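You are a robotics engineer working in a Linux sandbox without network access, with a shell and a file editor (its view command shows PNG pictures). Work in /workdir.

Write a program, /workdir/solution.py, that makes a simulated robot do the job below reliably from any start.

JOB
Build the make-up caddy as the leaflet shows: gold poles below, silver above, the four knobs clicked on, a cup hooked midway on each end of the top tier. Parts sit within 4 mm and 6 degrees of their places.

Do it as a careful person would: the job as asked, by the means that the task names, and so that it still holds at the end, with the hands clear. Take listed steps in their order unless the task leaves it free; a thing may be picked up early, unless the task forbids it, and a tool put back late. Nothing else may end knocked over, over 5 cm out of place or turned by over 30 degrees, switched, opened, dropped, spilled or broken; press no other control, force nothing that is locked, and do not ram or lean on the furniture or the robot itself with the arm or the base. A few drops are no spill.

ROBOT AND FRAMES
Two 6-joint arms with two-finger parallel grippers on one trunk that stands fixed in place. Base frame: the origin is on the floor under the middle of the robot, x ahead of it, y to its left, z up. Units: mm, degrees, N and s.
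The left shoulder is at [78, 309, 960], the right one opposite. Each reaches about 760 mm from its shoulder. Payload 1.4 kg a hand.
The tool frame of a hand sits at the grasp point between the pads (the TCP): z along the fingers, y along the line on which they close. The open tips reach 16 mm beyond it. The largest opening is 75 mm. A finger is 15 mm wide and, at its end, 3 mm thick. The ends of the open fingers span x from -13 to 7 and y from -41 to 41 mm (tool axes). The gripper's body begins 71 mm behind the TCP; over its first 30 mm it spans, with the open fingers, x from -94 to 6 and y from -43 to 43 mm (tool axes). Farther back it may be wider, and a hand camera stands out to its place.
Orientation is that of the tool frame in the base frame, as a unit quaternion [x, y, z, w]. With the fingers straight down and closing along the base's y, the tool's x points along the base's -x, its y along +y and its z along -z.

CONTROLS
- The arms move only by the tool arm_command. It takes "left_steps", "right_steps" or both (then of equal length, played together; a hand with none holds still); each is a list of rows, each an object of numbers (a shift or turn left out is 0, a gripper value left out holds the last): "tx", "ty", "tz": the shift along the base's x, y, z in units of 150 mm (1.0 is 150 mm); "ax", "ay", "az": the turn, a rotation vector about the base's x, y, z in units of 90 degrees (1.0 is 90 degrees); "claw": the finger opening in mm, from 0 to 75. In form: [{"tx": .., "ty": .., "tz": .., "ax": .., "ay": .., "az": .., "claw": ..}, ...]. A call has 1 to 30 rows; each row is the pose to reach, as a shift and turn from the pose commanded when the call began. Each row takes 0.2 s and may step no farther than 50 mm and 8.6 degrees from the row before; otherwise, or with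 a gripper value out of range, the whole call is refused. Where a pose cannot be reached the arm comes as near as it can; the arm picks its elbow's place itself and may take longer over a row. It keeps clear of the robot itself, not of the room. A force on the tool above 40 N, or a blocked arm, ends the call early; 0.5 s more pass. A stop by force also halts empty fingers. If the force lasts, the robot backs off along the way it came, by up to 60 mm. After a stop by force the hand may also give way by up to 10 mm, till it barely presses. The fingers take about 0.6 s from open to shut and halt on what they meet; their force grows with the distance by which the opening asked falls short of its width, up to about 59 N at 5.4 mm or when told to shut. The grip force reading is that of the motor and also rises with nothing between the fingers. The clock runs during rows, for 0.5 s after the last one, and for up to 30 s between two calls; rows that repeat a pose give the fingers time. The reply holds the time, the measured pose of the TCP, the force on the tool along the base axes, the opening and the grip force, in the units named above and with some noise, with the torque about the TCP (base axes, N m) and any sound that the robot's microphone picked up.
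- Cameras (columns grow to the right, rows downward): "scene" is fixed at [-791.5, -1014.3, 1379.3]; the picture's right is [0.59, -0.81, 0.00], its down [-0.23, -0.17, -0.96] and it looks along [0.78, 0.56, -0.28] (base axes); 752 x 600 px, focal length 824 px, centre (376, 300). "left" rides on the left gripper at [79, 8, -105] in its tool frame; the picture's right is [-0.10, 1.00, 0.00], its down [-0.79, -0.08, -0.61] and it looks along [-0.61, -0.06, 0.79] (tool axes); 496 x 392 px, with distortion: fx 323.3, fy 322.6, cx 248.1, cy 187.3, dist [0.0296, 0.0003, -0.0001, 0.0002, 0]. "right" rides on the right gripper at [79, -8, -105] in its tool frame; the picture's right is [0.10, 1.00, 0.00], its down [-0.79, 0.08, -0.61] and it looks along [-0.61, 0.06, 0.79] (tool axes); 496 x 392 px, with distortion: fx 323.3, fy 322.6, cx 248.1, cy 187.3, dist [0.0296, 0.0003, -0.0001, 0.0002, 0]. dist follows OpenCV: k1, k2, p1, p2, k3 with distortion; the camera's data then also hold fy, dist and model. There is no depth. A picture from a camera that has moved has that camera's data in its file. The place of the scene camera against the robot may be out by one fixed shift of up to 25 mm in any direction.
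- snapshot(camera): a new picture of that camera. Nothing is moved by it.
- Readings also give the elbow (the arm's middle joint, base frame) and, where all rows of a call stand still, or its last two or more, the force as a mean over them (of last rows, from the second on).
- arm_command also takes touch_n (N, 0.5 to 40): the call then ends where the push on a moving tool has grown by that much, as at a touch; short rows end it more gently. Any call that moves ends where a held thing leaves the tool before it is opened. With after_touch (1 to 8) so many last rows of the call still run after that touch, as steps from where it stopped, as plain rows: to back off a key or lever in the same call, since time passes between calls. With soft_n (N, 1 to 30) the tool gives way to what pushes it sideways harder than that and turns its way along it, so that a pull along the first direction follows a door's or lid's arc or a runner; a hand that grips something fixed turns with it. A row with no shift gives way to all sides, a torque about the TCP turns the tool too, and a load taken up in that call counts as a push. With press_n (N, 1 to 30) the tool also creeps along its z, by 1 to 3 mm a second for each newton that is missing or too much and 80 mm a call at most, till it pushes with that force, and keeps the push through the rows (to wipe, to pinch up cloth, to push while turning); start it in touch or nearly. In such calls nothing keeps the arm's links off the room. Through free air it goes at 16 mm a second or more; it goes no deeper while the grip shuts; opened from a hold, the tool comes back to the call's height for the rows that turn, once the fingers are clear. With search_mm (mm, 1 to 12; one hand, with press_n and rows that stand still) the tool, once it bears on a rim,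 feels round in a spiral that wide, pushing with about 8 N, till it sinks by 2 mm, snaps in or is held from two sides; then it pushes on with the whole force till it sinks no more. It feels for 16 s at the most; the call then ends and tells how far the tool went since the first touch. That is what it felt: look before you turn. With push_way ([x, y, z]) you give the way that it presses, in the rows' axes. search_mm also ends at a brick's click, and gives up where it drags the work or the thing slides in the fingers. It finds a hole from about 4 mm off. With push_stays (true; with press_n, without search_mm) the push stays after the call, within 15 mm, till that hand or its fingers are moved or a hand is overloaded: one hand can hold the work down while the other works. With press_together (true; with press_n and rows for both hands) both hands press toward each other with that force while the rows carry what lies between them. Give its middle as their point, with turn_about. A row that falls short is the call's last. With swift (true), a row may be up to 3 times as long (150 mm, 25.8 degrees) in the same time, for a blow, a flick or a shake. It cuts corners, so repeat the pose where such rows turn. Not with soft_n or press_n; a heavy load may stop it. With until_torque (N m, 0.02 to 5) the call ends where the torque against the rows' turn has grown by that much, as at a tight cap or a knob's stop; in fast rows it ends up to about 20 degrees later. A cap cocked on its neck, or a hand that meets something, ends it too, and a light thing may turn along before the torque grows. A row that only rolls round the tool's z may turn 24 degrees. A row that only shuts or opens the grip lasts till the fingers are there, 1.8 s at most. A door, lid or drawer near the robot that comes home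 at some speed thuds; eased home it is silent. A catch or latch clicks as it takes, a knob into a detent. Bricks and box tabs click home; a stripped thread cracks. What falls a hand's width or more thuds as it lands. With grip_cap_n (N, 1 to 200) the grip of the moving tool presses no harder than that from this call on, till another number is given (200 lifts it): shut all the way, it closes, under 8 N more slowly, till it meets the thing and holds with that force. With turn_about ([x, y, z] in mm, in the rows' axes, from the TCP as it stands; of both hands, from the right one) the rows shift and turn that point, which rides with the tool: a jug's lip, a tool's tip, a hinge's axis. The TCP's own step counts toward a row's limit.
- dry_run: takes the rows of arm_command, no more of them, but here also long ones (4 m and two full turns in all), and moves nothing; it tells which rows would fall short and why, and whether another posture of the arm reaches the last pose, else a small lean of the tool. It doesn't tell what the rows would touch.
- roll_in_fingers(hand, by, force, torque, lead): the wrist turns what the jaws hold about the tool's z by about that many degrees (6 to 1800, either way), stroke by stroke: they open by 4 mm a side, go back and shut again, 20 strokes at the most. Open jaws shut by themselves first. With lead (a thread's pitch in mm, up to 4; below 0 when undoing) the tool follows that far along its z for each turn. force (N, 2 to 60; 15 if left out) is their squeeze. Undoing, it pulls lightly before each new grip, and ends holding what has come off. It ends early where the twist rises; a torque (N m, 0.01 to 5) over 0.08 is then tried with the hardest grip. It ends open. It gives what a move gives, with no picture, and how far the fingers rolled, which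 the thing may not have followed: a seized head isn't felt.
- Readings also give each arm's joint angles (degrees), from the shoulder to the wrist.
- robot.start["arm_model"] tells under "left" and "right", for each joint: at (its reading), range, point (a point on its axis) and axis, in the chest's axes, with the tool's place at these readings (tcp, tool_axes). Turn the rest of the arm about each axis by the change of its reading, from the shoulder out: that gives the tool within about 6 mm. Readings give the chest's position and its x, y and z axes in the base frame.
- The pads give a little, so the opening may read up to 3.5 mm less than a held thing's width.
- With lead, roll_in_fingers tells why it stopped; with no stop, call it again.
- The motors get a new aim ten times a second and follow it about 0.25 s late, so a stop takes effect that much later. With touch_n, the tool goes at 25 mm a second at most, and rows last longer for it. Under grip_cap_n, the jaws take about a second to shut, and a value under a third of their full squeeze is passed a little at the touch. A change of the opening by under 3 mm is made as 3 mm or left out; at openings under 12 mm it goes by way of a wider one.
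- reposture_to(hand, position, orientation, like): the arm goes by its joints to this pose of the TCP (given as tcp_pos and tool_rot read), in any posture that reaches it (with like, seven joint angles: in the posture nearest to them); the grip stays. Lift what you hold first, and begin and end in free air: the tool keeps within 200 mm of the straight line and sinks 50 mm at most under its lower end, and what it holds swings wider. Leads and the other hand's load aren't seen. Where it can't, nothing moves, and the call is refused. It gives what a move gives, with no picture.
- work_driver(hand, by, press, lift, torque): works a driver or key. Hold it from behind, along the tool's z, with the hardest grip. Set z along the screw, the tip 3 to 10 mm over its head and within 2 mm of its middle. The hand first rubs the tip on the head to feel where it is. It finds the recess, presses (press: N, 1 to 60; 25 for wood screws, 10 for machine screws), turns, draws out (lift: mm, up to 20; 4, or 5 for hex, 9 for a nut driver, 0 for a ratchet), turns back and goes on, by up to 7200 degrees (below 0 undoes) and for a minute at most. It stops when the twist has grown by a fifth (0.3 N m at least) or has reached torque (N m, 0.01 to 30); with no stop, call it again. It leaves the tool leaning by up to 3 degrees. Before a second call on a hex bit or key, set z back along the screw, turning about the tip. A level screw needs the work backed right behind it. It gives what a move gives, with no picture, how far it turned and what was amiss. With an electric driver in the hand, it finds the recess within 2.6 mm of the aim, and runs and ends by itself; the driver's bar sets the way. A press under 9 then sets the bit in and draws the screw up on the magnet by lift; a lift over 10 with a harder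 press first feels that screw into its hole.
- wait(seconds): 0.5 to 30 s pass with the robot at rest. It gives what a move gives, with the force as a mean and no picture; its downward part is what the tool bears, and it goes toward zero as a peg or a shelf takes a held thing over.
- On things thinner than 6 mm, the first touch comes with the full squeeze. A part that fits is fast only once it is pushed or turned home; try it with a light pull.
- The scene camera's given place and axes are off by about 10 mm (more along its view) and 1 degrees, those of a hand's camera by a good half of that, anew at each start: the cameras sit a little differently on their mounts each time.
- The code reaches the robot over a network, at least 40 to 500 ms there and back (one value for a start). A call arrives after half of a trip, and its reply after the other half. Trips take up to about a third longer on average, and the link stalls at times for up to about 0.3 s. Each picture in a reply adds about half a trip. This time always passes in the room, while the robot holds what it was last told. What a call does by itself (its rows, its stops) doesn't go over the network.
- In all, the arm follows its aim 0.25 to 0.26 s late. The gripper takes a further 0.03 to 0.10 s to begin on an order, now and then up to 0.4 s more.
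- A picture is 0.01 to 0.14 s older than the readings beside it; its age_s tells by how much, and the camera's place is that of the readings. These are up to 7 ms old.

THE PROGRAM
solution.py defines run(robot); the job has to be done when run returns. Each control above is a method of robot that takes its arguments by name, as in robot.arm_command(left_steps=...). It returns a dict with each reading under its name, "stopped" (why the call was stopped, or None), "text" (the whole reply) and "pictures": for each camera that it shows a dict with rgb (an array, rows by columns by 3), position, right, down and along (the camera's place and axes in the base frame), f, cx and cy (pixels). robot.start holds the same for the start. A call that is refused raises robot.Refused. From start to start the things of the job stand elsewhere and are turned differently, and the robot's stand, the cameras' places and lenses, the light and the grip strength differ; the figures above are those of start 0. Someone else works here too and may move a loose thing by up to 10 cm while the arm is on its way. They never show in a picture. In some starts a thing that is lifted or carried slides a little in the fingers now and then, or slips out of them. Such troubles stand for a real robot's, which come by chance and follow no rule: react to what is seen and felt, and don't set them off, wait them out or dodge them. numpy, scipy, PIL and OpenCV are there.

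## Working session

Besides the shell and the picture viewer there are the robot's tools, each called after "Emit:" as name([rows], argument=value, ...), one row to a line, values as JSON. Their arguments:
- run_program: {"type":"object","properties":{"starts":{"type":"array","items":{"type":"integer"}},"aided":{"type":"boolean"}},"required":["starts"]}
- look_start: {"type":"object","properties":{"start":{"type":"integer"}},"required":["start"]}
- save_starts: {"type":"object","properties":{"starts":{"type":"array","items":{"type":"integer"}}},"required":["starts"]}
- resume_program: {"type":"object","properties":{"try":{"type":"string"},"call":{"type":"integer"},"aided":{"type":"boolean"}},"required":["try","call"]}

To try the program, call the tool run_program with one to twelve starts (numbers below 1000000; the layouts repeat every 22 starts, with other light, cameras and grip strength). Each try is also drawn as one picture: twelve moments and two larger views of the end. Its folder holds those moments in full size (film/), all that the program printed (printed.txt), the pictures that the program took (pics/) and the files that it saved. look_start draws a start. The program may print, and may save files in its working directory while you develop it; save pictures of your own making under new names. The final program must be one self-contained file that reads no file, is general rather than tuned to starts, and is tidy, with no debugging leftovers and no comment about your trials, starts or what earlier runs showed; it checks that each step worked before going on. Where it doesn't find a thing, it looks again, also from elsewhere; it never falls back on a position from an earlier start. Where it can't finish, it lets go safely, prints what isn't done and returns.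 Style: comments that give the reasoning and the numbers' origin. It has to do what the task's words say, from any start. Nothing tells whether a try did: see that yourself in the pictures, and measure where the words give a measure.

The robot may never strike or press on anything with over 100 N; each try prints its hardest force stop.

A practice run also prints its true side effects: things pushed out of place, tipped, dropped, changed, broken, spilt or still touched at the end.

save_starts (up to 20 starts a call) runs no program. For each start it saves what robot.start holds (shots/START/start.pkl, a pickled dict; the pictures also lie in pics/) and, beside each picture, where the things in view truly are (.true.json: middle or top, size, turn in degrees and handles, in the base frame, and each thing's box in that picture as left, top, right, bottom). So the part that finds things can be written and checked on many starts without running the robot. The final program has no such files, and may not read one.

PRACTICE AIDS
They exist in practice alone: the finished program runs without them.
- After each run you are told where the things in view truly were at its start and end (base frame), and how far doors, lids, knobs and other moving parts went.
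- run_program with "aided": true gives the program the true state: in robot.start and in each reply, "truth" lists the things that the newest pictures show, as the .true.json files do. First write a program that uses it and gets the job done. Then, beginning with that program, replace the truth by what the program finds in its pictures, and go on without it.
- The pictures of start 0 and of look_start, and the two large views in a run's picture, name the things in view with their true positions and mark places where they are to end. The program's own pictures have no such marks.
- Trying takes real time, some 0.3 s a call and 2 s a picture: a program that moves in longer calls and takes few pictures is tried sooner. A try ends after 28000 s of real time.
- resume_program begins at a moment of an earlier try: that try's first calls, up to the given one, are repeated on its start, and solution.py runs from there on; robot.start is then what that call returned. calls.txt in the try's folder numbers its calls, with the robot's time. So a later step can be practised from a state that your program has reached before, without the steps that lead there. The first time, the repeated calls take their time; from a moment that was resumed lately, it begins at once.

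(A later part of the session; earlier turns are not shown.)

```bash
cd /workdir; cat dev/src/30_filter.py dev/src/40_vision.py
```

```text
# -------------------------------------------------------------------------- the Kalman filter

def spread(along, about):
    """A covariance from the standard deviations along and about x, y and z (one number for all three)."""
    return np.diag(np.r_[np.broadcast_to(along, 3), np.broadcast_to(about, 3)] ** 2.0)


class Belief:
    """The joint covariance of all uncertain poses, each with six numbers in its own frame."""

    def __init__(self):
        self.guesses, self.P = [], np.zeros((0, 0))

    def saved(self):
        return [guess.T for guess in self.guesses], self.P.copy()

    def restore(self, saved):
        for guess, T in zip(self.guesses, saved[0]):
            guess.T = T
        self.P = saved[1].copy()

    def forget_from(self, count):
        del self.guesses[count:]
        self.P = self.P[:6 * count, :6 * count].copy()

    def follow(self, chain):
        """The pose at the end of a chain of poses and guesses, and how the state twists it."""
        T, J = np.eye(4), np.zeros((6, len(self.P)))
        for link in chain:
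            if isinstance(link, Guess):
                T = T @ link.T
                J[:, link.slot] = adjoint(T)
            else:
                T = T @ link
        return T, J


class Guess:
    """An uncertain pose."""

    def __init__(self, belief, T, covariance):
        self.belief, self.slot = belief, slice(len(belief.P), len(belief.P) + 6)
        belief.guesses.append(self)
        belief.P = np.pad(belief.P, (0, 6))
        self.reset(T, covariance)

    def reset(self, T, covariance):
        self.fade(0)
        self.T = T
        self.loosen(covariance)

    def fade(self, share):
        self.belief.P[self.slot] *= share
        self.belief.P[:, self.slot] *= share

    def loosen(self, covariance):
        self.belief.P[self.slot, self.slot] += covariance


def end_of(chain):
    T = np.eye(4)
    for link in chain:
        T = T @ (link.T if isinstance(link, Guess) else link)
    return T


class Thing:
    """A part, posed in the frame of what carries it: the mat, a hand or another part."""

    def __init__(self, belief, kind, parent, T, covariance):
        self.kind, self.parent, self.guess = kind, parent, Guess(belief, T, covariance)
        self.seated = False         # whether it is home in its parent, so that they move as one

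    def chain(self):
        return (self.parent.chain() if self.parent else []) + [self.guess]

    @property
    def T(self):
        return end_of(self.chain())

    @property
    def middle(self):
        return apply(self.T, self.kind.shape.middle)

    def doubt(self, along, about, frame=None):
        """A covariance along and about a frame's axes; by default the base's axes through the middle."""
        to_own = adjoint(inverse(self.T) @ (shift(*self.middle) if frame is None else frame))
        return to_own @ spread(along, about) @ to_own.T

    def loosen(self, *doubt):
        self.guess.loosen(self.doubt(*doubt))

    def put(self, parent, T, *doubt):
        """Starts anew at T, carried by this parent."""
        self.parent = parent
        self.guess.reset(inverse(parent.T) @ T, spread(0, 0))
        self.loosen(*doubt)

    def root(self):
        """What moves when this thing is pushed. A cup slides along the wall that it hangs on."""
        return self.parent.root() if self.seated and self.kind is not CUP else self

    def rides_on(self, other):
        return self is other or self.parent is other or (
            isinstance(self.parent, Thing) and self.parent.rides_on(other))
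# ------------------------------------------------------------------------------------- pictures

class View:
    """A hand camera's picture, with the chain that poses the camera and what the arms hide in it."""

    def __init__(self, picture, balance, chain, blocks):
        self.chain = chain
        self.height, self.width = picture["rgb"].shape[:2]
        self.f, self.c = np.array([picture["f"], picture["fy"]]), np.array([picture["cx"], picture["cy"]])
        self.k1 = picture["dist"][0]
        self.rgb = picture["rgb"] * balance
        self.soft, self.chroma = cv2.GaussianBlur(self.rgb, (0, 0), 0.8), chroma(self.rgb)
        self.free_depth = np.full((self.height, self.width), 1e4, np.float32)
        to_camera = inverse(self.T)
        for corners in (apply(to_camera, block) for block in blocks):
            if norm(corners.mean(0)) > 35:          # not this camera's own housing
                self.cover(corners)
        # Their own edges must not be taken for a part's, so the arms hide 3 px more all round.
        self.free_depth = cv2.erode(self.free_depth, np.ones((7, 7), np.uint8))

    @property
    def T(self):
        return end_of(self.chain)

    def cover(self, corners):
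        a, b = np.array(list(itertools.combinations(corners, 2))).transpose(1, 0, 2)
        cloud = np.concatenate([a + t * (b - a) for t in np.linspace(0, 1, 9)])
        cloud = cloud[cloud[:, Z] > 8]
        if len(cloud) > 2:
            mask = np.zeros(self.free_depth.shape, np.uint8)
            cv2.fillConvexPoly(mask, cv2.convexHull(self.pixels(cloud).round().astype(np.int32)), 1)
            self.free_depth[mask > 0] = np.minimum(self.free_depth[mask > 0], cloud[:, Z].min())

    def pixels(self, seen):
        """Where points in the camera's frame show. Of the distortion only k1 amounts to anything."""
        xy = seen[..., :2] / np.maximum(seen[..., 2:], 1)
        return self.c + self.f * xy * (1 + self.k1 * np.minimum((xy * xy).sum(-1, keepdims=True), 1.5))

    def rays(self, pixels):
        xy = (pixels - self.c) / self.f
        return np.c_[xy / (1 + self.k1 * (xy * xy).sum(-1, keepdims=True)), np.ones(len(xy))]

    def shows(self, pixels, depth):
        column, row = np.moveaxis(pixels.round().astype(int), -1, 0)
        inside = (column > 3) & (row > 3) & (column < self.width - 4) & (row < self.height - 4) & (depth > 20)
        return inside & (depth < self.free_depth[row * inside, column * inside])


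def sample(image, pixels):
    pixels = pixels.astype(np.float32)
    return cv2.remap(image, pixels[..., 0], pixels[..., 1], cv2.INTER_LINEAR, borderMode=cv2.BORDER_REPLICATE)


def chroma(rgb):
    """Red and blue against green, as logarithms: shade does not change them."""
    soft = cv2.GaussianBlur(rgb, (0, 0), 1.0) + 8
    return np.log(soft[..., 0] / soft[..., 1]), np.log(soft[..., 2] / soft[..., 1])


def white_balance(pictures):
    """Gains that take out a camera's colour cast: the bright, nearly grey pixels are table and wall."""
    rgb = np.concatenate([picture["rgb"] for picture in pictures]).astype(np.float32)
    (red, blue), light = chroma(rgb), rgb.mean(2)
    grey = (light > np.percentile(light, 60)) & (light < 250) & (abs(red) < 0.25) & (abs(blue) < 0.3)
    return np.exp(np.float32([-np.median(red[grey]), 0, -np.median(blue[grey]) - 0.05]))


# -------------------------------------------------------------- matching outlines to pictures

CLEAR = 0.08        # a step of this share of the light is a sure edge
CHANCE = 0.35       # the share of a misplaced outline that still meets some edge


def front_triangles(shape, seen_pose):
    faces = shape.faces[shape.facing(inverse(seen_pose)[:3, 3])]
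    return apply(seen_pose, shape.points)[np.r_[faces[:, [0, 1, 2]], faces[:, [0, 2, 3]]]]


def behind(triangles, points):
    """Which points lie over 1 mm behind one of the triangles; all in the camera's frame."""
    a, b, c = triangles.transpose(1, 0, 2)
    rays, inside = points.astype(np.float32), True
    for p, q in ((a, b), (b, c), (c, a)):
        inside = inside & (rays @ cross(p, q).T.astype(np.float32) < 0)
    i, j = np.nonzero(inside)
    normal = cross(b[j] - a[j], c[j] - a[j])
    share = (normal * a[j]).sum(1) / (normal * points[i]).sum(1)
    hidden = np.zeros(len(points), bool)
    hidden[i[(1 - share) * norm(points[i]) > 1]] = True
    return hidden


class Sighting:
    """The edge points that one thing should show in one view, and the edges found near them."""

    def __init__(self, view, thing, seen_pose, own_triangles, other_triangles):
        self.view, self.thing, shape = view, thing, thing.kind.shape
        front = shape.facing(inverse(seen_pose)[:3, 3])
        start, end, face, other_face, shows_as = shape.edges.T
        rim = front[face] != front[other_face]
        corners = apply(seen_pose, shape.points)
        used = np.flatnonzero(rim | ((shows_as > 0) & front[face]))
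        # One point every 3 px or so; the long outlines need fewer.
        a, b = corners[start[used]], corners[end[used]]
        depth = np.maximum((a[:, Z] + b[:, Z]) / 2, shape.radius)
        length = np.minimum(norm(view.pixels(a) - view.pixels(b)), norm(a - b) * view.f[0] / depth)
        marks = np.arange(1.5, length.sum(), np.clip(shape.radius / 25, 3, 6))
        k = np.searchsorted(np.cumsum(length), marks)
        points = a[k] + ((np.cumsum(length)[k] - marks) / length[k])[:, None] * (b - a)[k]
        pixels, edge = view.pixels(points), used[k]
        along = unit(view.pixels(points + 0.5 * unit(b - a)[k]) - pixels)
        across = np.c_[-along[:, 1], along[:, 0]]
        outward = across * np.where(front[face[edge]], 1, -1)[:, None]
        keep = view.shows(pixels, points[:, Z])
        keep[keep] = ~behind(np.concatenate([own_triangles, *other_triangles]), points[keep])
        outline = keep & rim[edge]
        outline[outline] = ~behind(own_triangles, 3000 * view.rays((pixels + 2 * outward)[outline]))
        keep &= outline | (shows_as[edge] > 0)
        self.points = apply(inverse(seen_pose), points[keep])
        self.pixels, self.depth = pixels[keep], points[keep, Z]
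        self.normals = np.where(outline[:, None], outward, across)[keep]
        self.shows_as = np.where(outline, OUTLINE, shows_as[edge])[keep]

    def strength(self, rise, level, shows_as):
        """How much the rises in colour along the normals look like the expected edges, as a share of the light."""
        brighter = rise.mean(2)
        strength = np.sqrt(brighter ** 2 + 2 * ((rise - brighter[..., None]) ** 2).sum(2))
        strength[shows_as == BORE] = brighter[shows_as == BORE]
        outline, colour = shows_as == OUTLINE, self.thing.kind.colour
        if colour is GOLDEN:        # metal is nearly black at its rim, so its tint counts rather than its light
            inside, outside = ((rgb @ colour) / (rgb.mean(2) + 3) for rgb in (level - rise / 2, level + rise / 2))
            strength[outline] *= np.clip((inside - outside)[outline] / 0.4, 0.2, 1)
        elif colour:
            strength[outline] = -rise[outline] @ colour
        return strength / (level.mean(2) + 25)

    def votes(self, motions):
        """For each motion of the thing, how many more of its points then lie near edges than by chance."""
        every = len(self.points) // 40 + 1
        seen = apply(inverse(self.view.T) @ motions @ self.thing.T, self.points[::every]).swapaxes(0, 1)
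        pixels, normals = self.view.pixels(seen), self.normals[::every, None]
        before, after = (sample(self.view.soft, pixels + k * normals) for k in (-1.5, 1.5))
        clear = np.clip(self.strength(after - before, (after + before) / 2, self.shows_as[::every]) / CLEAR, 0, 1)
        return every * ((clear - CHANCE) * self.view.shows(pixels, seen[..., Z])).sum(0)

    def search(self, reach):
        """Finds for each point the likeliest edge within `reach` px along its normal."""
        half = int(max(2, reach / 2.5))                 # the filter's half width, in half pixels
        offsets = np.arange(-2 * math.ceil(reach) - half - 2, 2 * math.ceil(reach) + half + 3) / 2
        line = self.pixels[:, None] + offsets[:, None] * self.normals[:, None]
        along = (self.normals[:, ::-1] * [-1.2, 1.2])[:, None]
        profile = sum(sample(self.view.rgb, line + k * along) for k in (-1, 0, 1)) / 3
        sums = np.cumsum(np.pad(profile, ((0, 0), (1, 0), (0, 0))), 1)
        before, after = sums[:, half:-half - 1] - sums[:, :-2 * half - 1], sums[:, 2 * half + 1:] - sums[:, half + 1:-half]
        offsets, line = offsets[half:-half], line[:, half:-half]
        strength = self.strength((after - before) / half, profile[:, half:-half], self.shows_as)
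        left, middle, right = strength[:, :-2], strength[:, 1:-1], strength[:, 2:]
        peak = (middle >= left) & (middle > right) & (middle > 0.018)       # above the grain
        peak &= self.view.shows(line[:, 1:-1], self.depth[:, None])
        merit = peak * np.minimum(middle, 0.15) * np.exp(-0.5 * (offsets[1:-1] / (0.6 * reach)) ** 2)
        best = np.arange(len(merit)), merit.argmax(1)
        curve = np.minimum(left[best] - 2 * middle[best] + right[best], -1e-9)
        offset = offsets[1:-1][best[1]] + np.clip(0.25 * (left[best] - right[best]) / curve, -0.5, 0.5)
        self.found = self.pixels + offset[:, None] * self.normals
        self.weights = peak[best] * np.minimum(middle[best] / CLEAR, 1)
        self.reach = reach

    def geometry(self, belief):
        """The points in the camera's frame, their pixels' slopes by a twist of the thing, and its slope."""
        (camera, J_camera), (T, J_thing) = belief.follow(self.view.chain), belief.follow(self.thing.chain())
        seen_pose = inverse(camera) @ T
        seen = apply(seen_pose, self.points)
        scaled = self.normals * self.view.f / seen[:, Z:]
        slope = np.c_[scaled, -(scaled * seen[:, :Z]).sum(1) / seen[:, Z]] @ seen_pose[:3, :3]
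        slope = np.c_[slope, np.radians(cross(self.points, slope))]
        return seen, slope, adjoint(inverse(T)) @ (J_thing - J_camera)

    def doubt(self, belief):
        """By how many pixels the points may be off (one standard deviation)."""
        _, slope, J = self.geometry(belief)
        return np.sqrt(np.percentile(((slope @ (J @ belief.P @ J.T)) * slope).sum(1), 80) + 1e-9)

    def evidence(self, belief, tolerance):
        """The normal equations that this sighting adds. Points beyond the tolerance fade out."""
        seen, slope, J = self.geometry(belief)
        miss = ((self.view.pixels(seen) - self.found) * self.normals).sum(1)
        self.hits = (abs(miss) < 1.0) * np.minimum(2 * self.weights, 1)
        weights = self.weights / (1 + (miss / tolerance) ** 2) ** 2 / tolerance ** 2
        # Neighbouring points share their errors, so no sighting counts as more than 40 of them.
        weights *= min(1, 40 / (self.weights.sum() + 1e-9))
        # Blur makes outlines swell or shrink by some 0.25 px; that is solved for and dropped.
        slope = np.c_[slope, self.shows_as == OUTLINE]
        H, g = slope.T @ (slope * weights[:, None]), slope.T @ (weights * miss)
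        swell = H[:6, 6] / (H[6, 6] + 0.25 ** -2)
        return J.T @ (H[:6, :6] - np.outer(swell, H[6, :6])) @ J, J.T @ (g[:6] - swell * g[6])


def sightings(view, things, wanted):
    """The sightings of the wanted things; `things` maps all that may hide them to their poses."""
    order, seen_poses = list(things), inverse(view.T) @ np.array(list(things.values()))
    middles = np.array([apply(T, thing.kind.shape.middle) for thing, T in zip(order, seen_poses)])
    sizes = np.arcsin(np.minimum(1, [thing.kind.shape.radius for thing in order] / norm(middles)))
    triangles = functools.cache(lambda k: front_triangles(order[k].kind.shape, seen_poses[k]))
    found = []
    for k in np.flatnonzero(np.arccos(unit(middles)[:, Z]) - sizes < 0.8):      # half the picture's diagonal
        if order[k] in wanted:
            near = np.flatnonzero(np.arccos(unit(middles) @ unit(middles[k])) < sizes + sizes[k])
            others = [triangles(j) for j in near if j != k and order[j].kind is not MAT]
            found.append(Sighting(view, order[k], seen_poses[k], triangles(k), others))
    return [s for s in found if len(s.points) >= 6]


def fit(belief, views, things, wanted, widest=30, means=None):
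    """An iterated Kalman update by the outlines of the wanted things. The search for edges begins as
    wide as the doubt asks and narrows to 2 px. It starts from the guesses as they stand, even if the
    prior has other `means`. Gives the last sightings."""
    means, size = means or belief.saved()[0], len(belief.P)
    change = np.concatenate([untwist(inverse(T) @ guess.T) for guess, T in zip(belief.guesses, means)])
    limit, doubts = widest / 0.7, {}
    while True:
        poses = {thing: thing.T for thing in things}
        seen = [s for view in views for s in sightings(view, poses, wanted)]
        for s in seen:
            if (s.view, s.thing) not in doubts:
                doubts[s.view, s.thing] = 2 + 2.5 * s.doubt(belief)
        if not seen:
            return seen
        last = limit == 2
        limit = max(2, min(limit * 0.7, max(doubts.values())))
        for s in seen:
            s.search(min(limit, doubts[s.view, s.thing]))
        for narrowing in (1.0, 0.6, 0.4):
            H, g = map(sum, zip(*(s.evidence(belief, max(0.8, narrowing * s.reach)) for s in seen)))
            gain = np.eye(size) + belief.P @ H
            change = np.linalg.solve(gain, belief.P @ (H @ change - g))
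            for guess, T in zip(belief.guesses, means):
                guess.T = T @ twist(change[guess.slot])
        if last:
            P = np.linalg.solve(gain, belief.P)
            belief.P = (P + P.T) / 2
            return seen


def agreement(seen, *things):
    """The share of the things' edge points that lie on edges, and how many points there are."""
    hits = np.concatenate([[]] + [s.hits for s in seen if s.thing in things])
    return hits.sum() / max(len(hits), 1), len(hits)
```

```bash
cd /workdir; cat dev/src/50_finding.py dev/src/60_arm.py
```

```text
# ------------------------------------------------------------------------------- finding parts

CELL = 2.0          # the overhead maps' mm per cell


def colour_mask(view, colour):
    """Where the picture has a kind's colour. The limits lie midway between the kit's colours."""
    red, blue = view.chroma
    if colour is PINK:
        return (red > 0.2) & (blue > -0.07)
    if colour is GOLDEN:
        return (red > -0.15) & (blue < -0.5)
    return (red < -0.12) & (blue < -0.09)


def silhouette(view, thing):
    mask = np.zeros((view.height, view.width), np.uint8)
    seen = apply(inverse(view.T) @ thing.T, thing.kind.shape.points)
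    if (seen[:, Z] > 20).sum() > 2:
        cv2.fillConvexPoly(mask, cv2.convexHull(view.pixels(seen[seen[:, Z] > 20]).round().astype(np.int32)), 1)
    return mask


def grown(mask, pixels):
    return cv2.dilate(mask, cv2.getStructuringElement(cv2.MORPH_ELLIPSE, (2 * pixels + 1,) * 2))


def overhead(views, kind, cells, known):
    """What the views show at these cells of a level plane, as a mean over the views. What really lies
    in the plane adds up; the rest smears out. For a coloured kind it is the share of views that show
    the colour. For the others it is the edges, as complex numbers that turn twice as fast as they do."""
    total, count = 0, 0
    for view in views:
        seen = apply(inverse(view.T), cells)
        pixels = view.pixels(seen)
        valid = view.shows(pixels, seen[..., Z])
        alike = [silhouette(view, thing) for thing in known if thing.kind.colour is kind.colour]
        if alike:
            valid &= sample(grown(np.max(alike, 0), 3), pixels) == 0
        if kind.colour:
            value = sample(colour_mask(view, kind.colour).astype(np.float32), pixels)
        else:
            down, across = np.gradient(np.log(sample(view.rgb.mean(2), pixels) + 20))
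            slope = down + 1j * across
            value = slope ** 2 / (abs(slope) ** 2 + 0.03 ** 2)
        total, count = total + value * valid, count + valid
    return total / (count + 0.5)


def template(kind, T):
    """What `overhead` gives for a part at pose T above the origin."""
    half = int((kind.shape.radius + 14) / CELL)
    inside = np.zeros((2 * half + 1,) * 2, np.uint8)
    cells = apply(T, kind.shape.points)[:, [Y, X]] / CELL + half
    cv2.fillConvexPoly(inside, cv2.convexHull((cells * 16).astype(np.int32)), 1, shift=4)
    if kind.colour:
        ring = cv2.dilate(inside, np.ones((11, 11))) - cv2.dilate(inside, np.ones((3, 3)))
        return inside / inside.sum() - ring / ring.sum()
    down, across = np.gradient(cv2.GaussianBlur(inside.astype(float), (0, 0), 1.2))
    edges = (down + 1j * across) ** 2
    return edges / abs(edges).sum()


def resting_poses(kind):
    """The ways a part can rest on a level top, with its middle above the origin."""
    turns = [np.eye(4)]
    if kind in (GOLD, SILVER):
        turns.append(turn(Y, 90))
    if kind is KNOB:        # on its ball and the end of its stem
        turns.insert(0, turn(Y, 90 - math.degrees(math.asin((BALL_RADIUS - STEM_RADIUS) / BALL_HEIGHT))))
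    if kind is CUP:
        turns += [turn(Y, -90), turn(X, 90), turn(X, -90), turn(Y, math.degrees(math.atan2(LIP_END, HOOK_X - CUP_X)))]
    poses = []
    for T in turns:
        x, y, _ = apply(T, kind.shape.middle)
        poses.append(shift(-x, -y, 0 if kind is BASE else -apply(T, kind.shape.points)[:, Z].min()) @ T)
    return poses


def correlate(image, kernel):
    parts = (np.real, np.imag) if np.iscomplexobj(image) else (np.real,)
    return sum(cv2.filter2D(part(image).astype(np.float32), -1, part(kernel).astype(np.float32),
                            borderType=cv2.BORDER_CONSTANT) for part in parts)


def rough_poses(views, kind, xs, ys, floor, known):
    """Yields the likeliest places of a part that rests on this floor within the two ranges, each
    as a list of poses to try."""
    xs, ys, rests = np.arange(*xs, CELL), np.arange(*ys, CELL), resting_poses(kind)
    yaws = np.arange(0, 180, 4 if kind in (BASE, TIER) else 10)
    scores, best_yaws, maps = [], [], {}
    for rest in rests:
        heights = apply(rest, kind.shape.points)[:, Z]
        level = 8 * round((heights.max() if kind is TIER else (heights.min() + heights.max()) / 2) / 8)
        if level not in maps:
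            cells = np.stack(np.meshgrid(xs, ys, [floor + level], indexing="ij"), -1)[:, :, 0]
            maps[level] = overhead(views, kind, cells, known) ** (3 if kind.colour else 1)
        by_yaw = np.array([correlate(maps[level], template(kind, turn(Z, yaw) @ rest)) for yaw in yaws])
        scores.append(by_yaw.max(0))
        best_yaws.append(yaws[by_yaw.argmax(0)])
    # The maps tell little of which way round a small part lies; the outlines decide that.
    spins = (0,) if kind in (BASE, TIER) else (0, 180) if kind in (GOLD, SILVER) else (0, 90, 180, 270)
    best, gap = np.max(scores, 0), int(0.8 * kind.shape.radius / CELL)
    while best.max() > 0.05:
        i, j = np.unravel_index(best.argmax(), best.shape)
        yield [shift(xs[i], ys[j], floor) @ turn(Z, yaw[i, j] + spin) @ rest
               for rest, score, yaw in zip(rests, scores, best_yaws) if score[i, j] > 0.6 * best[i, j]
               for spin in spins]
        best[max(i - gap, 0):i + gap + 1, max(j - gap, 0):j + gap + 1] = 0


def colour_agreement(views, thing, others):
    """How well a thing's silhouette and the patch of its colour overlap, other things apart."""
    shared = total = 0
    for view in views:
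        inside = silhouette(view, thing)
        counted = (grown(inside, 6) > 0) & (view.free_depth > norm(thing.middle - view.T[:3, 3]))
        if not counted.any():
            continue
        for other in others:
            if other.kind is not MAT and (other.kind.colour is PINK or other.kind in (GOLD, SILVER)) and (
                    norm(other.middle - thing.middle) < 130 + other.kind.shape.radius):
                counted &= grown(silhouette(view, other), 2) == 0
        coloured, inside = colour_mask(view, thing.kind.colour or GREEN)[counted], inside[counted] > 0
        if thing.kind.colour:
            shared, total = shared + (coloured & inside).sum(), total + (coloured | inside).sum()
        else:
            shared, total = shared + (~coloured & inside).sum(), total + inside.sum()
    return shared / max(total, 1) if thing.kind is not SILVER else 1      # silver mirrors the mat


def match(views, kind, T, known, covariance):
    """Fits a part from pose T on, with the cameras held nearly fixed. Gives (merit from 0 to 1, pose)."""
    belief, middle, views = Belief(), shift(*kind.shape.middle), [copy.copy(view) for view in views]
    for view in views:
        view.chain = [view.T, Guess(belief, np.eye(4), spread(0.6, 0.1))]
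    pivot = Thing(belief, kind, None, shift(*(T @ middle)[:3, 3]), covariance)
    thing = Thing(belief, kind, pivot, inverse(pivot.T) @ T, spread(0, 0))
    share, count = agreement(fit(belief, views, known + [thing], [thing]), thing)
    if any(norm(thing.middle - other.middle) < min(0.6 * min(kind.shape.radius, other.kind.shape.radius), 20 + 50 * (
            kind in (BASE, TIER))) for other in known if other.kind.shape.radius < 1.5 * kind.shape.radius):
        return 0, thing.T
    return share * count / (count + 10) * colour_agreement(views, thing, known), thing.T


def best_match(views, kind, poses, known, covariance):
    """Tries all the poses on the four nearest views that show the place, and the best two on eight."""
    def distance(view):
        seen = apply(inverse(view.T) @ poses[0], kind.shape.middle)
        return norm(seen) + 1000 * (not view.shows(view.pixels(seen), seen[Z]))

    views = sorted(views, key=distance)
    for count in (4, 8):
        results = sorted((match(views[:count], kind, T, known, covariance) for T in poses), key=lambda r: -r[0])
        poses = [T for _, T in results[:2]]
    return results[0]


def rough_mat(views):
    """The mat lies about square to the robot; this finds the place that covers the most green."""
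    xs, ys = np.arange(100, 1000, 10.0), np.arange(-800, 800, 10.0)
    cells = np.stack(np.meshgrid(xs, ys, [MAT_TOP], indexing="ij"), -1)[:, :, 0]
    green = np.minimum(overhead(views, MAT, cells, []), 0.6).astype(np.float32)
    covered = cv2.boxFilter(green, -1, (int(MAT_Y / 5) + 1, int(MAT_X / 5) + 1), borderType=cv2.BORDER_CONSTANT)
    i, j = np.unravel_index(covered.argmax(), covered.shape)
    return shift(xs[i], ys[j], MAT_TOP) if covered.max() > 0.15 else None
# ----------------------------------------------------------------------------------------- arms

# The arms' typical errors, from cameras posed against parts whose places were known: the stand leans
# back, the arm's weight tips it forward again (degrees a mm of reach), and the fingers are shorter
# than read. The slop is what such fixed errors leave unexplained from posture to posture.
STAND, SAG, SHORTER = shift(z=-2.8) @ turn(Y, -0.95), 0.001, shift(z=-4.8)
SLOP = spread(1.2, 0.22)
# Measured by pressing on a fixed thing: N m a radian for each joint, and the mm a newton by which
# the arm bends beyond what its motors read.
JOINT_STIFFNESS, FLEX = np.array([400, 400, 600, 13, 10.5, 10]), 0.35


class Arm:
    """One arm's readings, and the guesses that lead from them to where its tool really is."""

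    def __init__(self, belief, name):
        self.name, self.side = name, SIDES[name]
        self.stand = Guess(belief, STAND, spread((12, 2, 1.5), (0.15, 0.25, 0)))
        sizes = (0.4, 0.4, 0.5, 3.0, 1.5, 2.0)          # the task: mostly 2 to 6 degrees in all
        self.errors = [Guess(belief, np.eye(4), spread(0, np.eye(3)[axis] * size))
                       for axis, size in zip(JOINT_AXES, sizes)]
        self.slop = Guess(belief, np.eye(4), SLOP)
        self.mount = Guess(belief, camera_mount(self.side), spread(0, 0))       # until it is calibrated
        self.reading, self.q, self.width, self.force = None, None, 75.0, np.zeros(3)
        self.bias = np.zeros(3)                         # its camera's places count from a zero up to 1 mm off
        self.opening, self.way_up = 75.0, None          # while down at a part: how wide to open, where to rise to
        self.sent = None                                # while it presses: where the command has got to
        self.balance, self.lens = None, None            # its camera's colour gains, and a view of the open hand

    def read(self, T):
        """Takes a new reading of the tool. The slop changes wholly over some 150 mm or 30 degrees."""
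        if self.reading is not None:
            step = step_between(self.reading, T)
            share = math.exp(-norm(step[:3]) / 300 - norm(step[3:]) / 60)
            self.slop.fade(share)
            self.slop.loosen((1 - share ** 2) * SLOP)
            self.slop.T = twist(share * untwist(self.slop.T))
        self.reading, self.q = T, backward(self.side, T)

    def footing(self, tool):
        """The chain of poses that carries the arm while it reaches out to this pose of the tool."""
        x, y, _ = np.moveaxis(tool[..., :3, 3] - shoulder(self.side), -1, 0)
        sag = turn(X, -SAG * y) @ turn(Y, SAG * x)
        return [shift(*shoulder(self.side)), self.stand, sag @ shift(*-shoulder(self.side))]

    def links(self):
        joints = [link for pair in zip(link_steps(self.side, self.q), self.errors) for link in pair]
        return self.footing(forward(self.side, self.q + self.offsets)) + joints + [FLANGE_TO_TOOL @ SHORTER]

    def chain(self):
        return self.links() + [self.slop]

    @property
    def T(self):
        return end_of(self.chain())

    @property
    def offsets(self):
        """True joint angles minus read ones."""
        return np.array([untwist(error.T)[3 + axis] for error, axis in zip(self.errors, JOINT_AXES)])

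    def frames(self, q):
        """Where the joints and the tool really are at these read angles, the slop apart."""
        *joints, tool = link_frames(self.side, q + self.offsets)
        footing = end_of(self.footing(tool))
        return [footing @ T for T in (*joints, tool @ SHORTER)]

    def joints_for(self, T):
        """The read joint angles at which the real tool is at T, the slop apart."""
        tool = T
        for _ in range(2):
            tool = inverse(end_of(self.footing(tool))) @ T @ inverse(SHORTER)
        return backward(self.side, tool) - self.offsets

    def reading_for(self, T):
        return forward(self.side, self.joints_for(T @ inverse(self.slop.T)))

    def lead_for(self, newtons):
        """By what step the command must lead the tool for it to press straight down that much harder."""
        frames = link_frames(self.side, self.q)
        torques = [T[:3, axis] @ cross(frames[-1][:3, 3] - T[:3, 3], np.array([0, 0, -newtons / 1000]))
                   for T, axis in zip(frames, JOINT_AXES)]
        ahead = forward(self.side, self.q + np.degrees(torques / JOINT_STIFFNESS))
        return step_between(self.reading, shift(z=-FLEX * newtons) @ ahead)

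    def blocks(self):
        frames = self.frames(self.q)[:-1] + [self.T]
        return [apply(frames[link], corners) for link, corners in arm_blocks(self.side, self.width)]


def fit_fingers(arm, pictures, offset):
    """Poses an arm's camera by its fingers, in pictures keyed by the opening, starting so far from
    the given place. Gives the agreement, the pose and its covariance."""
    belief, seen = Belief(), []
    mount = Guess(belief, inverse(SHORTER) @ camera_mount(arm.side), spread(6, 0.45))
    for width, picture in pictures.items():
        fingers = [Thing(belief, FINGERS[s], None, shift(y=s * width / 2), spread(0.1, 0.05)) for s in (1, -1)]
        means, body = belief.saved()[0], arm_blocks(arm.side, width)[0][1]
        if not seen:
            mount.T = shift(*offset) @ mount.T
        seen += fit(belief, [View(picture, arm.balance, [mount], [body])], fingers, fingers, means=means)
    return agreement(seen, *(s.thing for s in seen))[0], mount.T, belief.P[mount.slot, mount.slot]
```

```bash
cd /workdir; cat dev/src/70_planning.py
```

```text
# ------------------------------------------------------------------------------------- planning

RANDOM = np.random.default_rng(1)
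FAR = 25.0                                                  # clearances beyond this are all alike
SWING = np.array([10, 10, 8, 4.5, 3.5, 2])                  # mm that a degree of each joint moves the hand
DECK_EDGE, DECK_TOP = 175.0, 857.0                          # the deck that the arms stand on
DECK = shift(DECK_EDGE - 100, 0, DECK_TOP - 32), (100, 425, 32)         # boxes: their middle and half sizes
TRUNK = shift(0, 0, 1300), (60, 60, 500)
# The leaflet's easel stands behind the mat's right half; this is a box around it in the mat's frame.
LEAFLET = shift(397, -327, 120) @ turn(Z, -77), (220, 106, 145)


def ball_centres(arm, q, width, load=None):
    """Centres and radii of an arm's balls at read joint angles; `load` adds points in the tool frame."""
    balls = arm_balls(arm.side, round(width))
    if load is not None:
        balls = np.r_[balls, np.c_[np.full(len(load), 6), load, np.zeros(len(load))]]
    frames = arm.frames(q)
    centres = np.empty(q.shape[:-1] + (len(balls), 3))
    for link in set(balls[:, 0]):
        centres[..., balls[:, 0] == link, :] = apply(frames[int(link)], balls[balls[:, 0] == link, 1:4])
    return centres, balls[:, 4] + 3 * (balls[:, 4] > 14)    # the big balls are the rougher fit


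def arm_cloud(arm, q, width, load=None):
    """Points round an arm. The robot holds the other one back up to 23 mm before the balls meet; 13 mm
    of that are added here, and every plan keeps at least 13 more."""
    centres, radii = ball_centres(arm, q, width, load)
    big = radii > 7
    return np.r_[centres[~big], (centres[big, None] + (radii[big, None, None] + 13) * BALL).reshape(-1, 3)]


def box_distance(points, T, half_sizes):
    beyond = abs(apply(inverse(T), points)) - half_sizes
    return norm(np.maximum(beyond, 0)) + np.minimum(beyond.max(-1), 0)


class Space:
    """What must not be touched: points on the things, the mat, the table and a few boxes."""

    def __init__(self, mat, clouds, floor=MAT_TOP - MAT_THICKNESS):
        self.mat, self.clouds, self.floor = mat, clouds, floor
        self.tree = cKDTree(np.concatenate([np.zeros((1, 3)), *clouds]), balanced_tree=False, compact_nodes=False)

    def plus(self, *clouds):
        return Space(self.mat, [*self.clouds, *clouds], self.floor)

    def tree_distance(self, centres, radii):
        """From each ball to the nearest of the points."""
        radii, gaps = np.broadcast_to(radii, centres.shape[:-1]), np.zeros(centres.shape[:-1])
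        for group in (radii < 14, radii >= 14):
            gaps[group] = self.tree.query(centres[group], distance_upper_bound=FAR + radii[group].max(initial=0))[0]
        return np.minimum(gaps - radii, FAR)

    def distance(self, centres, radii):
        """From each ball to the nearest thing."""
        boxes = DECK, TRUNK, (self.mat @ LEAFLET[0], LEAFLET[1])
        return np.minimum(self.tree_distance(centres, radii), np.min([box_distance(centres, *b) for b in boxes], 0) - radii)

    def height(self, centres, radii=0.0):
        """From each ball to the mat or the table."""
        above_mat = box_distance(centres, self.mat @ shift(z=-50), (MAT_X, MAT_Y, 50))
        return np.minimum(above_mat, centres[..., Z] - self.floor) - radii

    def gaps(self, arm, q, width, load=None):
        """An arm's clearance, and how far it stays above parts that may lie where they are not known to be."""
        centres, radii = ball_centres(arm, q, width, load)
        return np.stack([np.minimum(self.distance(centres, radii), self.height(centres, radii)).min(-1),
                         (centres[..., Z] - radii).min(-1) - MAT_TOP - BASE_RIM + 5], -1)

    def clearance(self, arm, q, width, load=None):
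        return self.gaps(arm, q, width, load)[..., 0]


def straight(a, b, spacing):
    return a + np.linspace(0, 1, int(norm((b - a) * SWING) / spacing) + 2)[:, None] * (b - a)


def find_path(arm, space, goal, load=None, room=15.0):
    """The joint angles at the corners of a short free way to the goal, or None. It is a random
    roadmap whose legs are checked only when the shortest way uses them."""
    ends = np.array([arm.q, goal])
    at_ends = space.gaps(arm, ends, arm.width, load)

    def free(q):
        # Near an end that is itself tight, the way only has to widen as it leaves.
        needed = (at_ends - 1 + 0.1 * norm((q[:, None] - ends) * SWING)[..., None]).min(1)
        return (space.gaps(arm, q, arm.width, load) >= np.minimum(needed, room)).all(-1)

    if free(straight(*ends, 12)).all():
        return ends
    for count in (150, 600):
        up, back = grid((40, 90, 150), (0, 60, 140))
        tools = forward(arm.side, ends)[:, None]
        away = unit((tools[..., :3, 3] - shoulder(arm.side)) * [1, 1, 0]) * back[:, None]
        raised = backward(arm.side, shift(-away[..., X], -away[..., Y], up) @ tools).reshape(-1, 6)
        scatter = RANDOM.normal(size=(count, 6)) * [25, 25, 25, 25, 15, 20] * RANDOM.uniform(0.2, 1.3, (count, 1))
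        nodes = np.r_[raised, ends[0] + RANDOM.uniform(0, 1, (count, 1)) * (ends[1] - ends[0]) + scatter]
        nodes = nodes[joint_margin(nodes) > 3]
        nodes = np.r_[ends, nodes[free(nodes)]]
        lengths, checked = norm((nodes[:, None] - nodes) * SWING) + 40, set()
        while len(checked) < count:
            previous = dijkstra(lengths, indices=1, return_predecessors=True)[1]
            if previous[0] < 0:
                break
            way = [0]
            while way[-1] != 1:
                way.append(previous[way[-1]])
            for leg in set(itertools.pairwise(way)) - checked:
                checked.add(leg)
                if not free(straight(*nodes[list(leg)], 12)).all():
                    lengths[leg] = lengths[leg[::-1]] = 0           # no leg
                    break
            else:
                return nodes[way]
    return None


def viewpoints(arm, space, targets, distances, tilts, wanted=150, count=3000):
    """Random free postures whose camera faces one of the targets. While too few turn up, the ranges
    of distance and tilt widen. Gives joints and cameras."""
    def between(low, high):
        return RANDOM.uniform(low, high, count)

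    mount, joints = arm.mount.T, np.zeros((0, 6))
    for wider in range(0, 32, 4):
        tools = pointing(between(-150, 150), between(tilts[0] - wider, tilts[1] + wider))
        cameras = tools @ mount @ turn(Z, between(-20, 20))
        cameras[:, :3, 3] = targets[RANDOM.integers(len(targets), size=count)]
        # The target shows just beyond the fingertips, where the picture is free all across.
        ray = unit(np.c_[between(-0.1, 0.1), between(-0.25, -0.1), np.ones(count)])
        ray *= between(distances[0], distances[1] + 4 * wider)[:, None]
        q = arm.joints_for(cameras @ shift(*-ray.T) @ inverse(mount))
        q = q[joint_margin(q) > 6][:600]
        joints = np.r_[joints, q[space.clearance(arm, q, 75) > 20]]
        if len(joints) >= wanted:
            break
    return joints, arm.frames(joints)[-1] @ mount


def line_of_sight(space, cameras, targets, short_of):
    """For each camera and target, whether the way between is free until so many mm before the target."""
    toward = cameras[:, None, :3, 3] - targets
    points = targets[:, None] + unit(toward)[:, :, None] * np.arange(short_of, 260, 8.0)[:, None]
    beyond = np.arange(short_of, 260, 8.0) > norm(toward)[..., None]
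    return ((space.tree.query(points, distance_upper_bound=6)[0] > 5) | beyond).all(-1)


# --------------------------------------------------------------------------------------- grasps

# T is the tool in the part's frame; `swing` is how the closing jaws turn the part before that holds.
Grasp = collections.namedtuple("Grasp", "T width opening cost swing", defaults=[np.eye(4)])
Move = collections.namedtuple("Move", "cost thing arm grasp start goal")
SLACK = 2.5         # mm or degrees of the planned margins that may be used up once a part is in the hand
HOVER = {BASE: 45, TIER: 45, GOLD: 70, SILVER: 60, KNOB: 45, CUP: 50}       # the fingers are then clear above it


def finger_drop(tilt):
    """How far the fingertips' lowest corner lies under the TCP."""
    return 16 * math.cos(math.radians(tilt)) + 7 * abs(math.sin(math.radians(tilt)))


@functools.cache
def grasps_of(kind, makeshift=False):
    """The ways to hold a part. For round parts, `likenesses` supplies the turn about their axis.
    Makeshift grasps only serve to get a small part out of a tight or far place."""
    found = []
    if kind in (GOLD, SILVER):
        top = GOLD_SHOULDER if kind is GOLD else SILVER_SHOULDER
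        holds = (14, 3, 5, 0), (28, 3, 10, 0.3), (28, 0, 12.5, 0.8)        # the last is for a pole that lies
        for (below, across, depth, cost), tilt in itertools.product(holds, range(-140, 141, 10)):
            found.append(Grasp(shift(z=top - below) @ pointing(0, tilt) @ shift(across, 0, -depth), 14, 34,
                               cost + abs(abs(tilt) - 40) / 100))
    if kind in (GOLD, SILVER) and makeshift:        # askew across a pole that lies
        lying = resting_poses(kind)[1]
        for along, way, askew, tilt in itertools.product((-25, 0, 20), (0, 180), range(-54, 55, 18), (0, 20, 35, 44, 50)):
            spot = inverse(lying) @ shift(along, 0, POLE_RADIUS)
            found.append(Grasp(spot @ pointing(way, tilt) @ shift(-2, 0, -12.5), 14, round(32 + 0.8 * abs(askew)),
                               2 + abs(askew) / 18, spot @ turn(Z, askew) @ inverse(spot)))
    if kind is KNOB:        # by the ball, near the tips, since the ball lies only 10 mm above the table
        for tilt, (depth, opening, cost) in itertools.product(range(-150, 151, 6), ((10, 35, 0), (12.5, 29, 1))):
            found.append(Grasp(shift(z=BALL_HEIGHT) @ pointing(0, tilt) @ shift(1, 0, -depth), 21, opening, cost))
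    if kind is KNOB and makeshift:      # askew by the ball, or from the ball to the stem's end
        lying = resting_poses(KNOB)[0]
        ball, end = apply(lying, [[0, 0, BALL_HEIGHT], [0, 0, 0]])
        for heading, tilt, roll in itertools.product(range(0, 360, 15), (-30, 0, 20, 35, 44, 50, 53, 56), (0, -18, 18)):
            tool = pointing(heading, tilt) @ turn(Z, roll) @ shift(1, 0, -12.5)
            reach = abs((end - ball) @ tool[:3, Y])
            middle, width = (ball, 21) if reach < 19 else (ball + 0.35 * (end - ball), 12 + reach)
            if roll == 0 or tilt > 45:
                found.append(Grasp(inverse(lying) @ shift(*middle) @ tool, round(width), 33 if reach < 19 else 48, 2 + abs(roll) / 18))
    if kind in (BASE, TIER):        # by a wall, as deep as the floor allows
        for heading, tilt in itertools.product((0, 90, 180, 270), (-30, -15, 0, 15, 30, 40, 50, 58)):
            out, length = (TRAY_Y, TRAY_X) if heading % 180 == 0 else (TRAY_X, TRAY_Y)
            for side, along in itertools.product((1, -1), (0, -15, 15) + (-35, 35, -55) * (length == TRAY_X)):
                z = (BASE_RIM if kind is BASE else TIER_RIM) - 18 + finger_drop(tilt)
                found.append(Grasp(turn(Z, heading) @ shift(along, side * (out - WALL / 2), z) @ pointing(0, tilt),
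                                   WALL, 22, abs(along) / 50 + out / 200))
    if kind is CUP:
        for way, tilt in itertools.product((0, 180), range(-120, 121, 10)):
            z, tool = CUP_RIM - 17 + finger_drop(tilt), turn(Z, way) @ pointing(0, tilt)
            found.append(Grasp(shift(-3, 0, 26) @ tool @ shift(z=-4), 2 * CUP_Y, 64, 0.3))                 # across it
            if abs(tilt) <= 60:
                found.append(Grasp(shift(1.4 - CUP_X, 0, z) @ turn(Z, 90) @ tool, WALL, 20, 0.2))     # by a wall
                found += [Grasp(shift(-3, s * (CUP_Y - 1.4), z) @ tool, WALL, 20, 0.6) for s in (1, -1)]
    if kind is CUP and makeshift:       # across it either way, over the hook's lip too, and a little askew
        for way, askew, tilt in itertools.product(range(0, 360, 90), (0, -8, 8), (45, 50, 54, 58, 61, 64)):
            x, z, width = (-3, 30, 2 * CUP_Y) if way % 180 == 0 else ((HOOK_X - CUP_X) / 2, 37, HOOK_X + CUP_X)
            found.append(Grasp(shift(x, 0, z) @ pointing(way + askew, tilt) @ shift(z=-6), width + abs(askew) / 6, 66,
                               2 + abs(askew) / 4))
    own = cKDTree(kind.skin)

    def fits(grasp):
        balls = arm_balls(0, grasp.opening)
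        balls = balls[balls[:, 0] == 6]
        return (own.query(apply(grasp.swing @ grasp.T, balls[:, 1:4]))[0] - balls[:, 4] - 8 * (balls[:, 4] > 14)).min() > 3

    return [grasp for grasp in found if fits(grasp)]


def likenesses(kind, T, leans=(0, -12, 12, -24, 24)):
    """The poses that look the same as T. A lying round part keeps only those with y about level."""
    if kind is CUP:
        return T[None]
    if kind in (BASE, TIER):
        return T @ turn(Z, [0, 180])
    if T[Z, Z] > 0.85:
        return T @ turn(Z, np.arange(0, 360, 15))
    return T @ turn(Z, math.degrees(math.atan2(T[Z, Y], T[Z, X])) + np.add(*grid((0, 180), leans)))


def grasp_costs(arm, space, kind, grasps, poses, wanted=True, slack=0):
    """For each pose and grasp, how awkward it is to come straight down to it; infinite if impossible."""
    tools = poses[:, None] @ np.array([g.T for g in grasps])
    q = arm.joints_for(shift(z=np.array([0, 0.4, 1]) * HOVER[kind])[:, None, None] @ tools)
    margin = joint_margin(q).min(0) + slack
    # Fingers that point back to their own side put the wrist where the other hand has to watch from.
    costs = 4 * np.exp(-abs(margin) / 6) + 2.5 * np.maximum(arm.side * tools[..., Y, Z], 0)
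    # Nearly level fingers press badly, since the wrist is the softest joint.
    tilt = np.degrees(np.arccos(np.clip(-tools[..., Z, Z], -1, 1)))
    costs += np.maximum(tilt - 60, 0) / 8
    costs[(margin < 3) | (tilt > 72 + 4 * slack) | ~np.array(wanted)] = np.inf
    for opening, level in itertools.product({g.opening for g in grasps}, q):
        chosen = np.isfinite(costs) & [g.opening == opening for g in grasps]
        if chosen.any():
            balls = ball_centres(arm, level[chosen], opening)
            gap, height = space.distance(*balls).min(-1) + slack, space.height(*balls).min(-1) + slack + 1
            costs[chosen] += np.where((gap > 1) & (height > 0), 2 * np.exp(-abs(gap) / 4) + np.exp(-abs(height) / 1.5), np.inf)
    return costs


def best_of(arm, space, kind, grasps, T, slack=0):
    """For each grasp, its least cost among T's likenesses, and that likeness."""
    poses = likenesses(kind, T)
    costs = grasp_costs(arm, space, kind, grasps, poses, slack=slack)
    return costs.min(0), poses[costs.argmin(0)]


def present_grasp(thing):
    return Grasp(inverse(thing.guess.T), thing.parent.width, thing.parent.opening, 0)


def ways_to_hold(arms, thing, space, whim=0, makeshift=False):
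    """For each arm that can: the grasps, their costs, the likenesses they take, and the slack allowed
    later on. A part in the hand has just its grasp. `whim` adds chance to the costs."""
    if thing.parent in arms:
        return [(thing.parent, [present_grasp(thing)], np.zeros(1), [thing.T], SLACK)]
    grasps, ways = grasps_of(thing.kind, makeshift), []
    for arm in arms:
        costs, starts = best_of(arm, space, thing.kind, [g._replace(T=g.swing @ g.T) for g in grasps], thing.T)
        ways.append((arm, grasps, costs + [g.cost for g in grasps] + RANDOM.uniform(0, whim, len(grasps)), starts, 0))
    return ways


def direct_move(ways, thing, goal, space):
    """The best way to bring a thing to the goal without changing the grasp."""
    moves = []
    for arm, grasps, picks, starts, slack in ways:
        puts, goals = best_of(arm, space, thing.kind, grasps, goal, slack)
        # A hand that reaches across the middle leaves the other one no room to watch.
        puts += np.maximum(-arm.side * (goals @ np.array([g.T for g in grasps]))[:, Y, 3], 0) / 100
        k = (picks + puts).argmin()
        moves.append(Move(picks[k] + puts[k], thing, arm, grasps[k], starts[k], goals[k]))
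    return min(moves, key=lambda move: move.cost)


def detour(arms, ways, thing, goal, spots, space, later_space):
    """The best move to one of the resting spots, from which a second move reaches the goal."""
    kind = thing.kind
    poses = np.array([likenesses(kind, spot, [0]) for spot in spots])

    def at_spots(arm, room, grasps, other_end, slack=0):
        wanted = other_end <= min(np.sort(other_end)[:25].max(), 1e3)
        return (grasp_costs(arm, room, kind, grasps, poses.reshape(-1, 4, 4), wanted, slack) + other_end).reshape(len(spots), -1)

    # Where no second move is in sight, a spot nearer to the goal is still a gain.
    seconds, moves = 30 + norm(spots[:, :3, 3] - goal[:3, 3]) / 20, []
    for arm in arms:
        puts = best_of(arm, later_space, kind, grasps_of(kind), goal)[0] + [g.cost for g in grasps_of(kind)]
        seconds = np.minimum(seconds, at_spots(arm, later_space, grasps_of(kind), puts).min(1))
    for arm, grasps, picks, starts, slack in ways:
        costs = at_spots(arm, space, grasps, picks, slack) + seconds[:, None]
        spot, likeness, k = np.unravel_index(costs.argmin(), (*poses.shape[:2], len(grasps)))
        moves.append(Move(costs.min(), thing, arm, grasps[k], starts[k], poses[spot, likeness]))
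    return min(moves, key=lambda move: move.cost)


def last_resort(thing, spots, space):
    """For a part that sits askew in the fingers: the move that brings it lowest over one of the spots,
    however it is then turned."""
    arm, kind, grasp = thing.parent, thing.kind, present_grasp(thing)
    spots = np.repeat(spots[:, :3, 3], 8, axis=0)
    tools = pointing(RANDOM.uniform(-90, 90, len(spots)), RANDOM.uniform(-30, 60, len(spots)))
    points = np.r_[apply(thing.guess.T, kind.shape.points), box((-13, 7), (-20, 20), (0, 16))]      # and the fingertips
    x, y, z = apply(tools @ thing.guess.T, kind.shape.middle).T
    lift = 1 - apply(tools, points)[..., Z].min(1)
    goals = shift(spots[:, X] - x, spots[:, Y] - y, space.mat[Z, 3] + lift) @ tools @ thing.guess.T
    costs = 60 + z + lift + grasp_costs(arm, space, kind, [grasp], goals, slack=SLACK)[:, 0]
    return Move(costs.min(), thing, arm, grasp, thing.T, goals[costs.argmin()])
```

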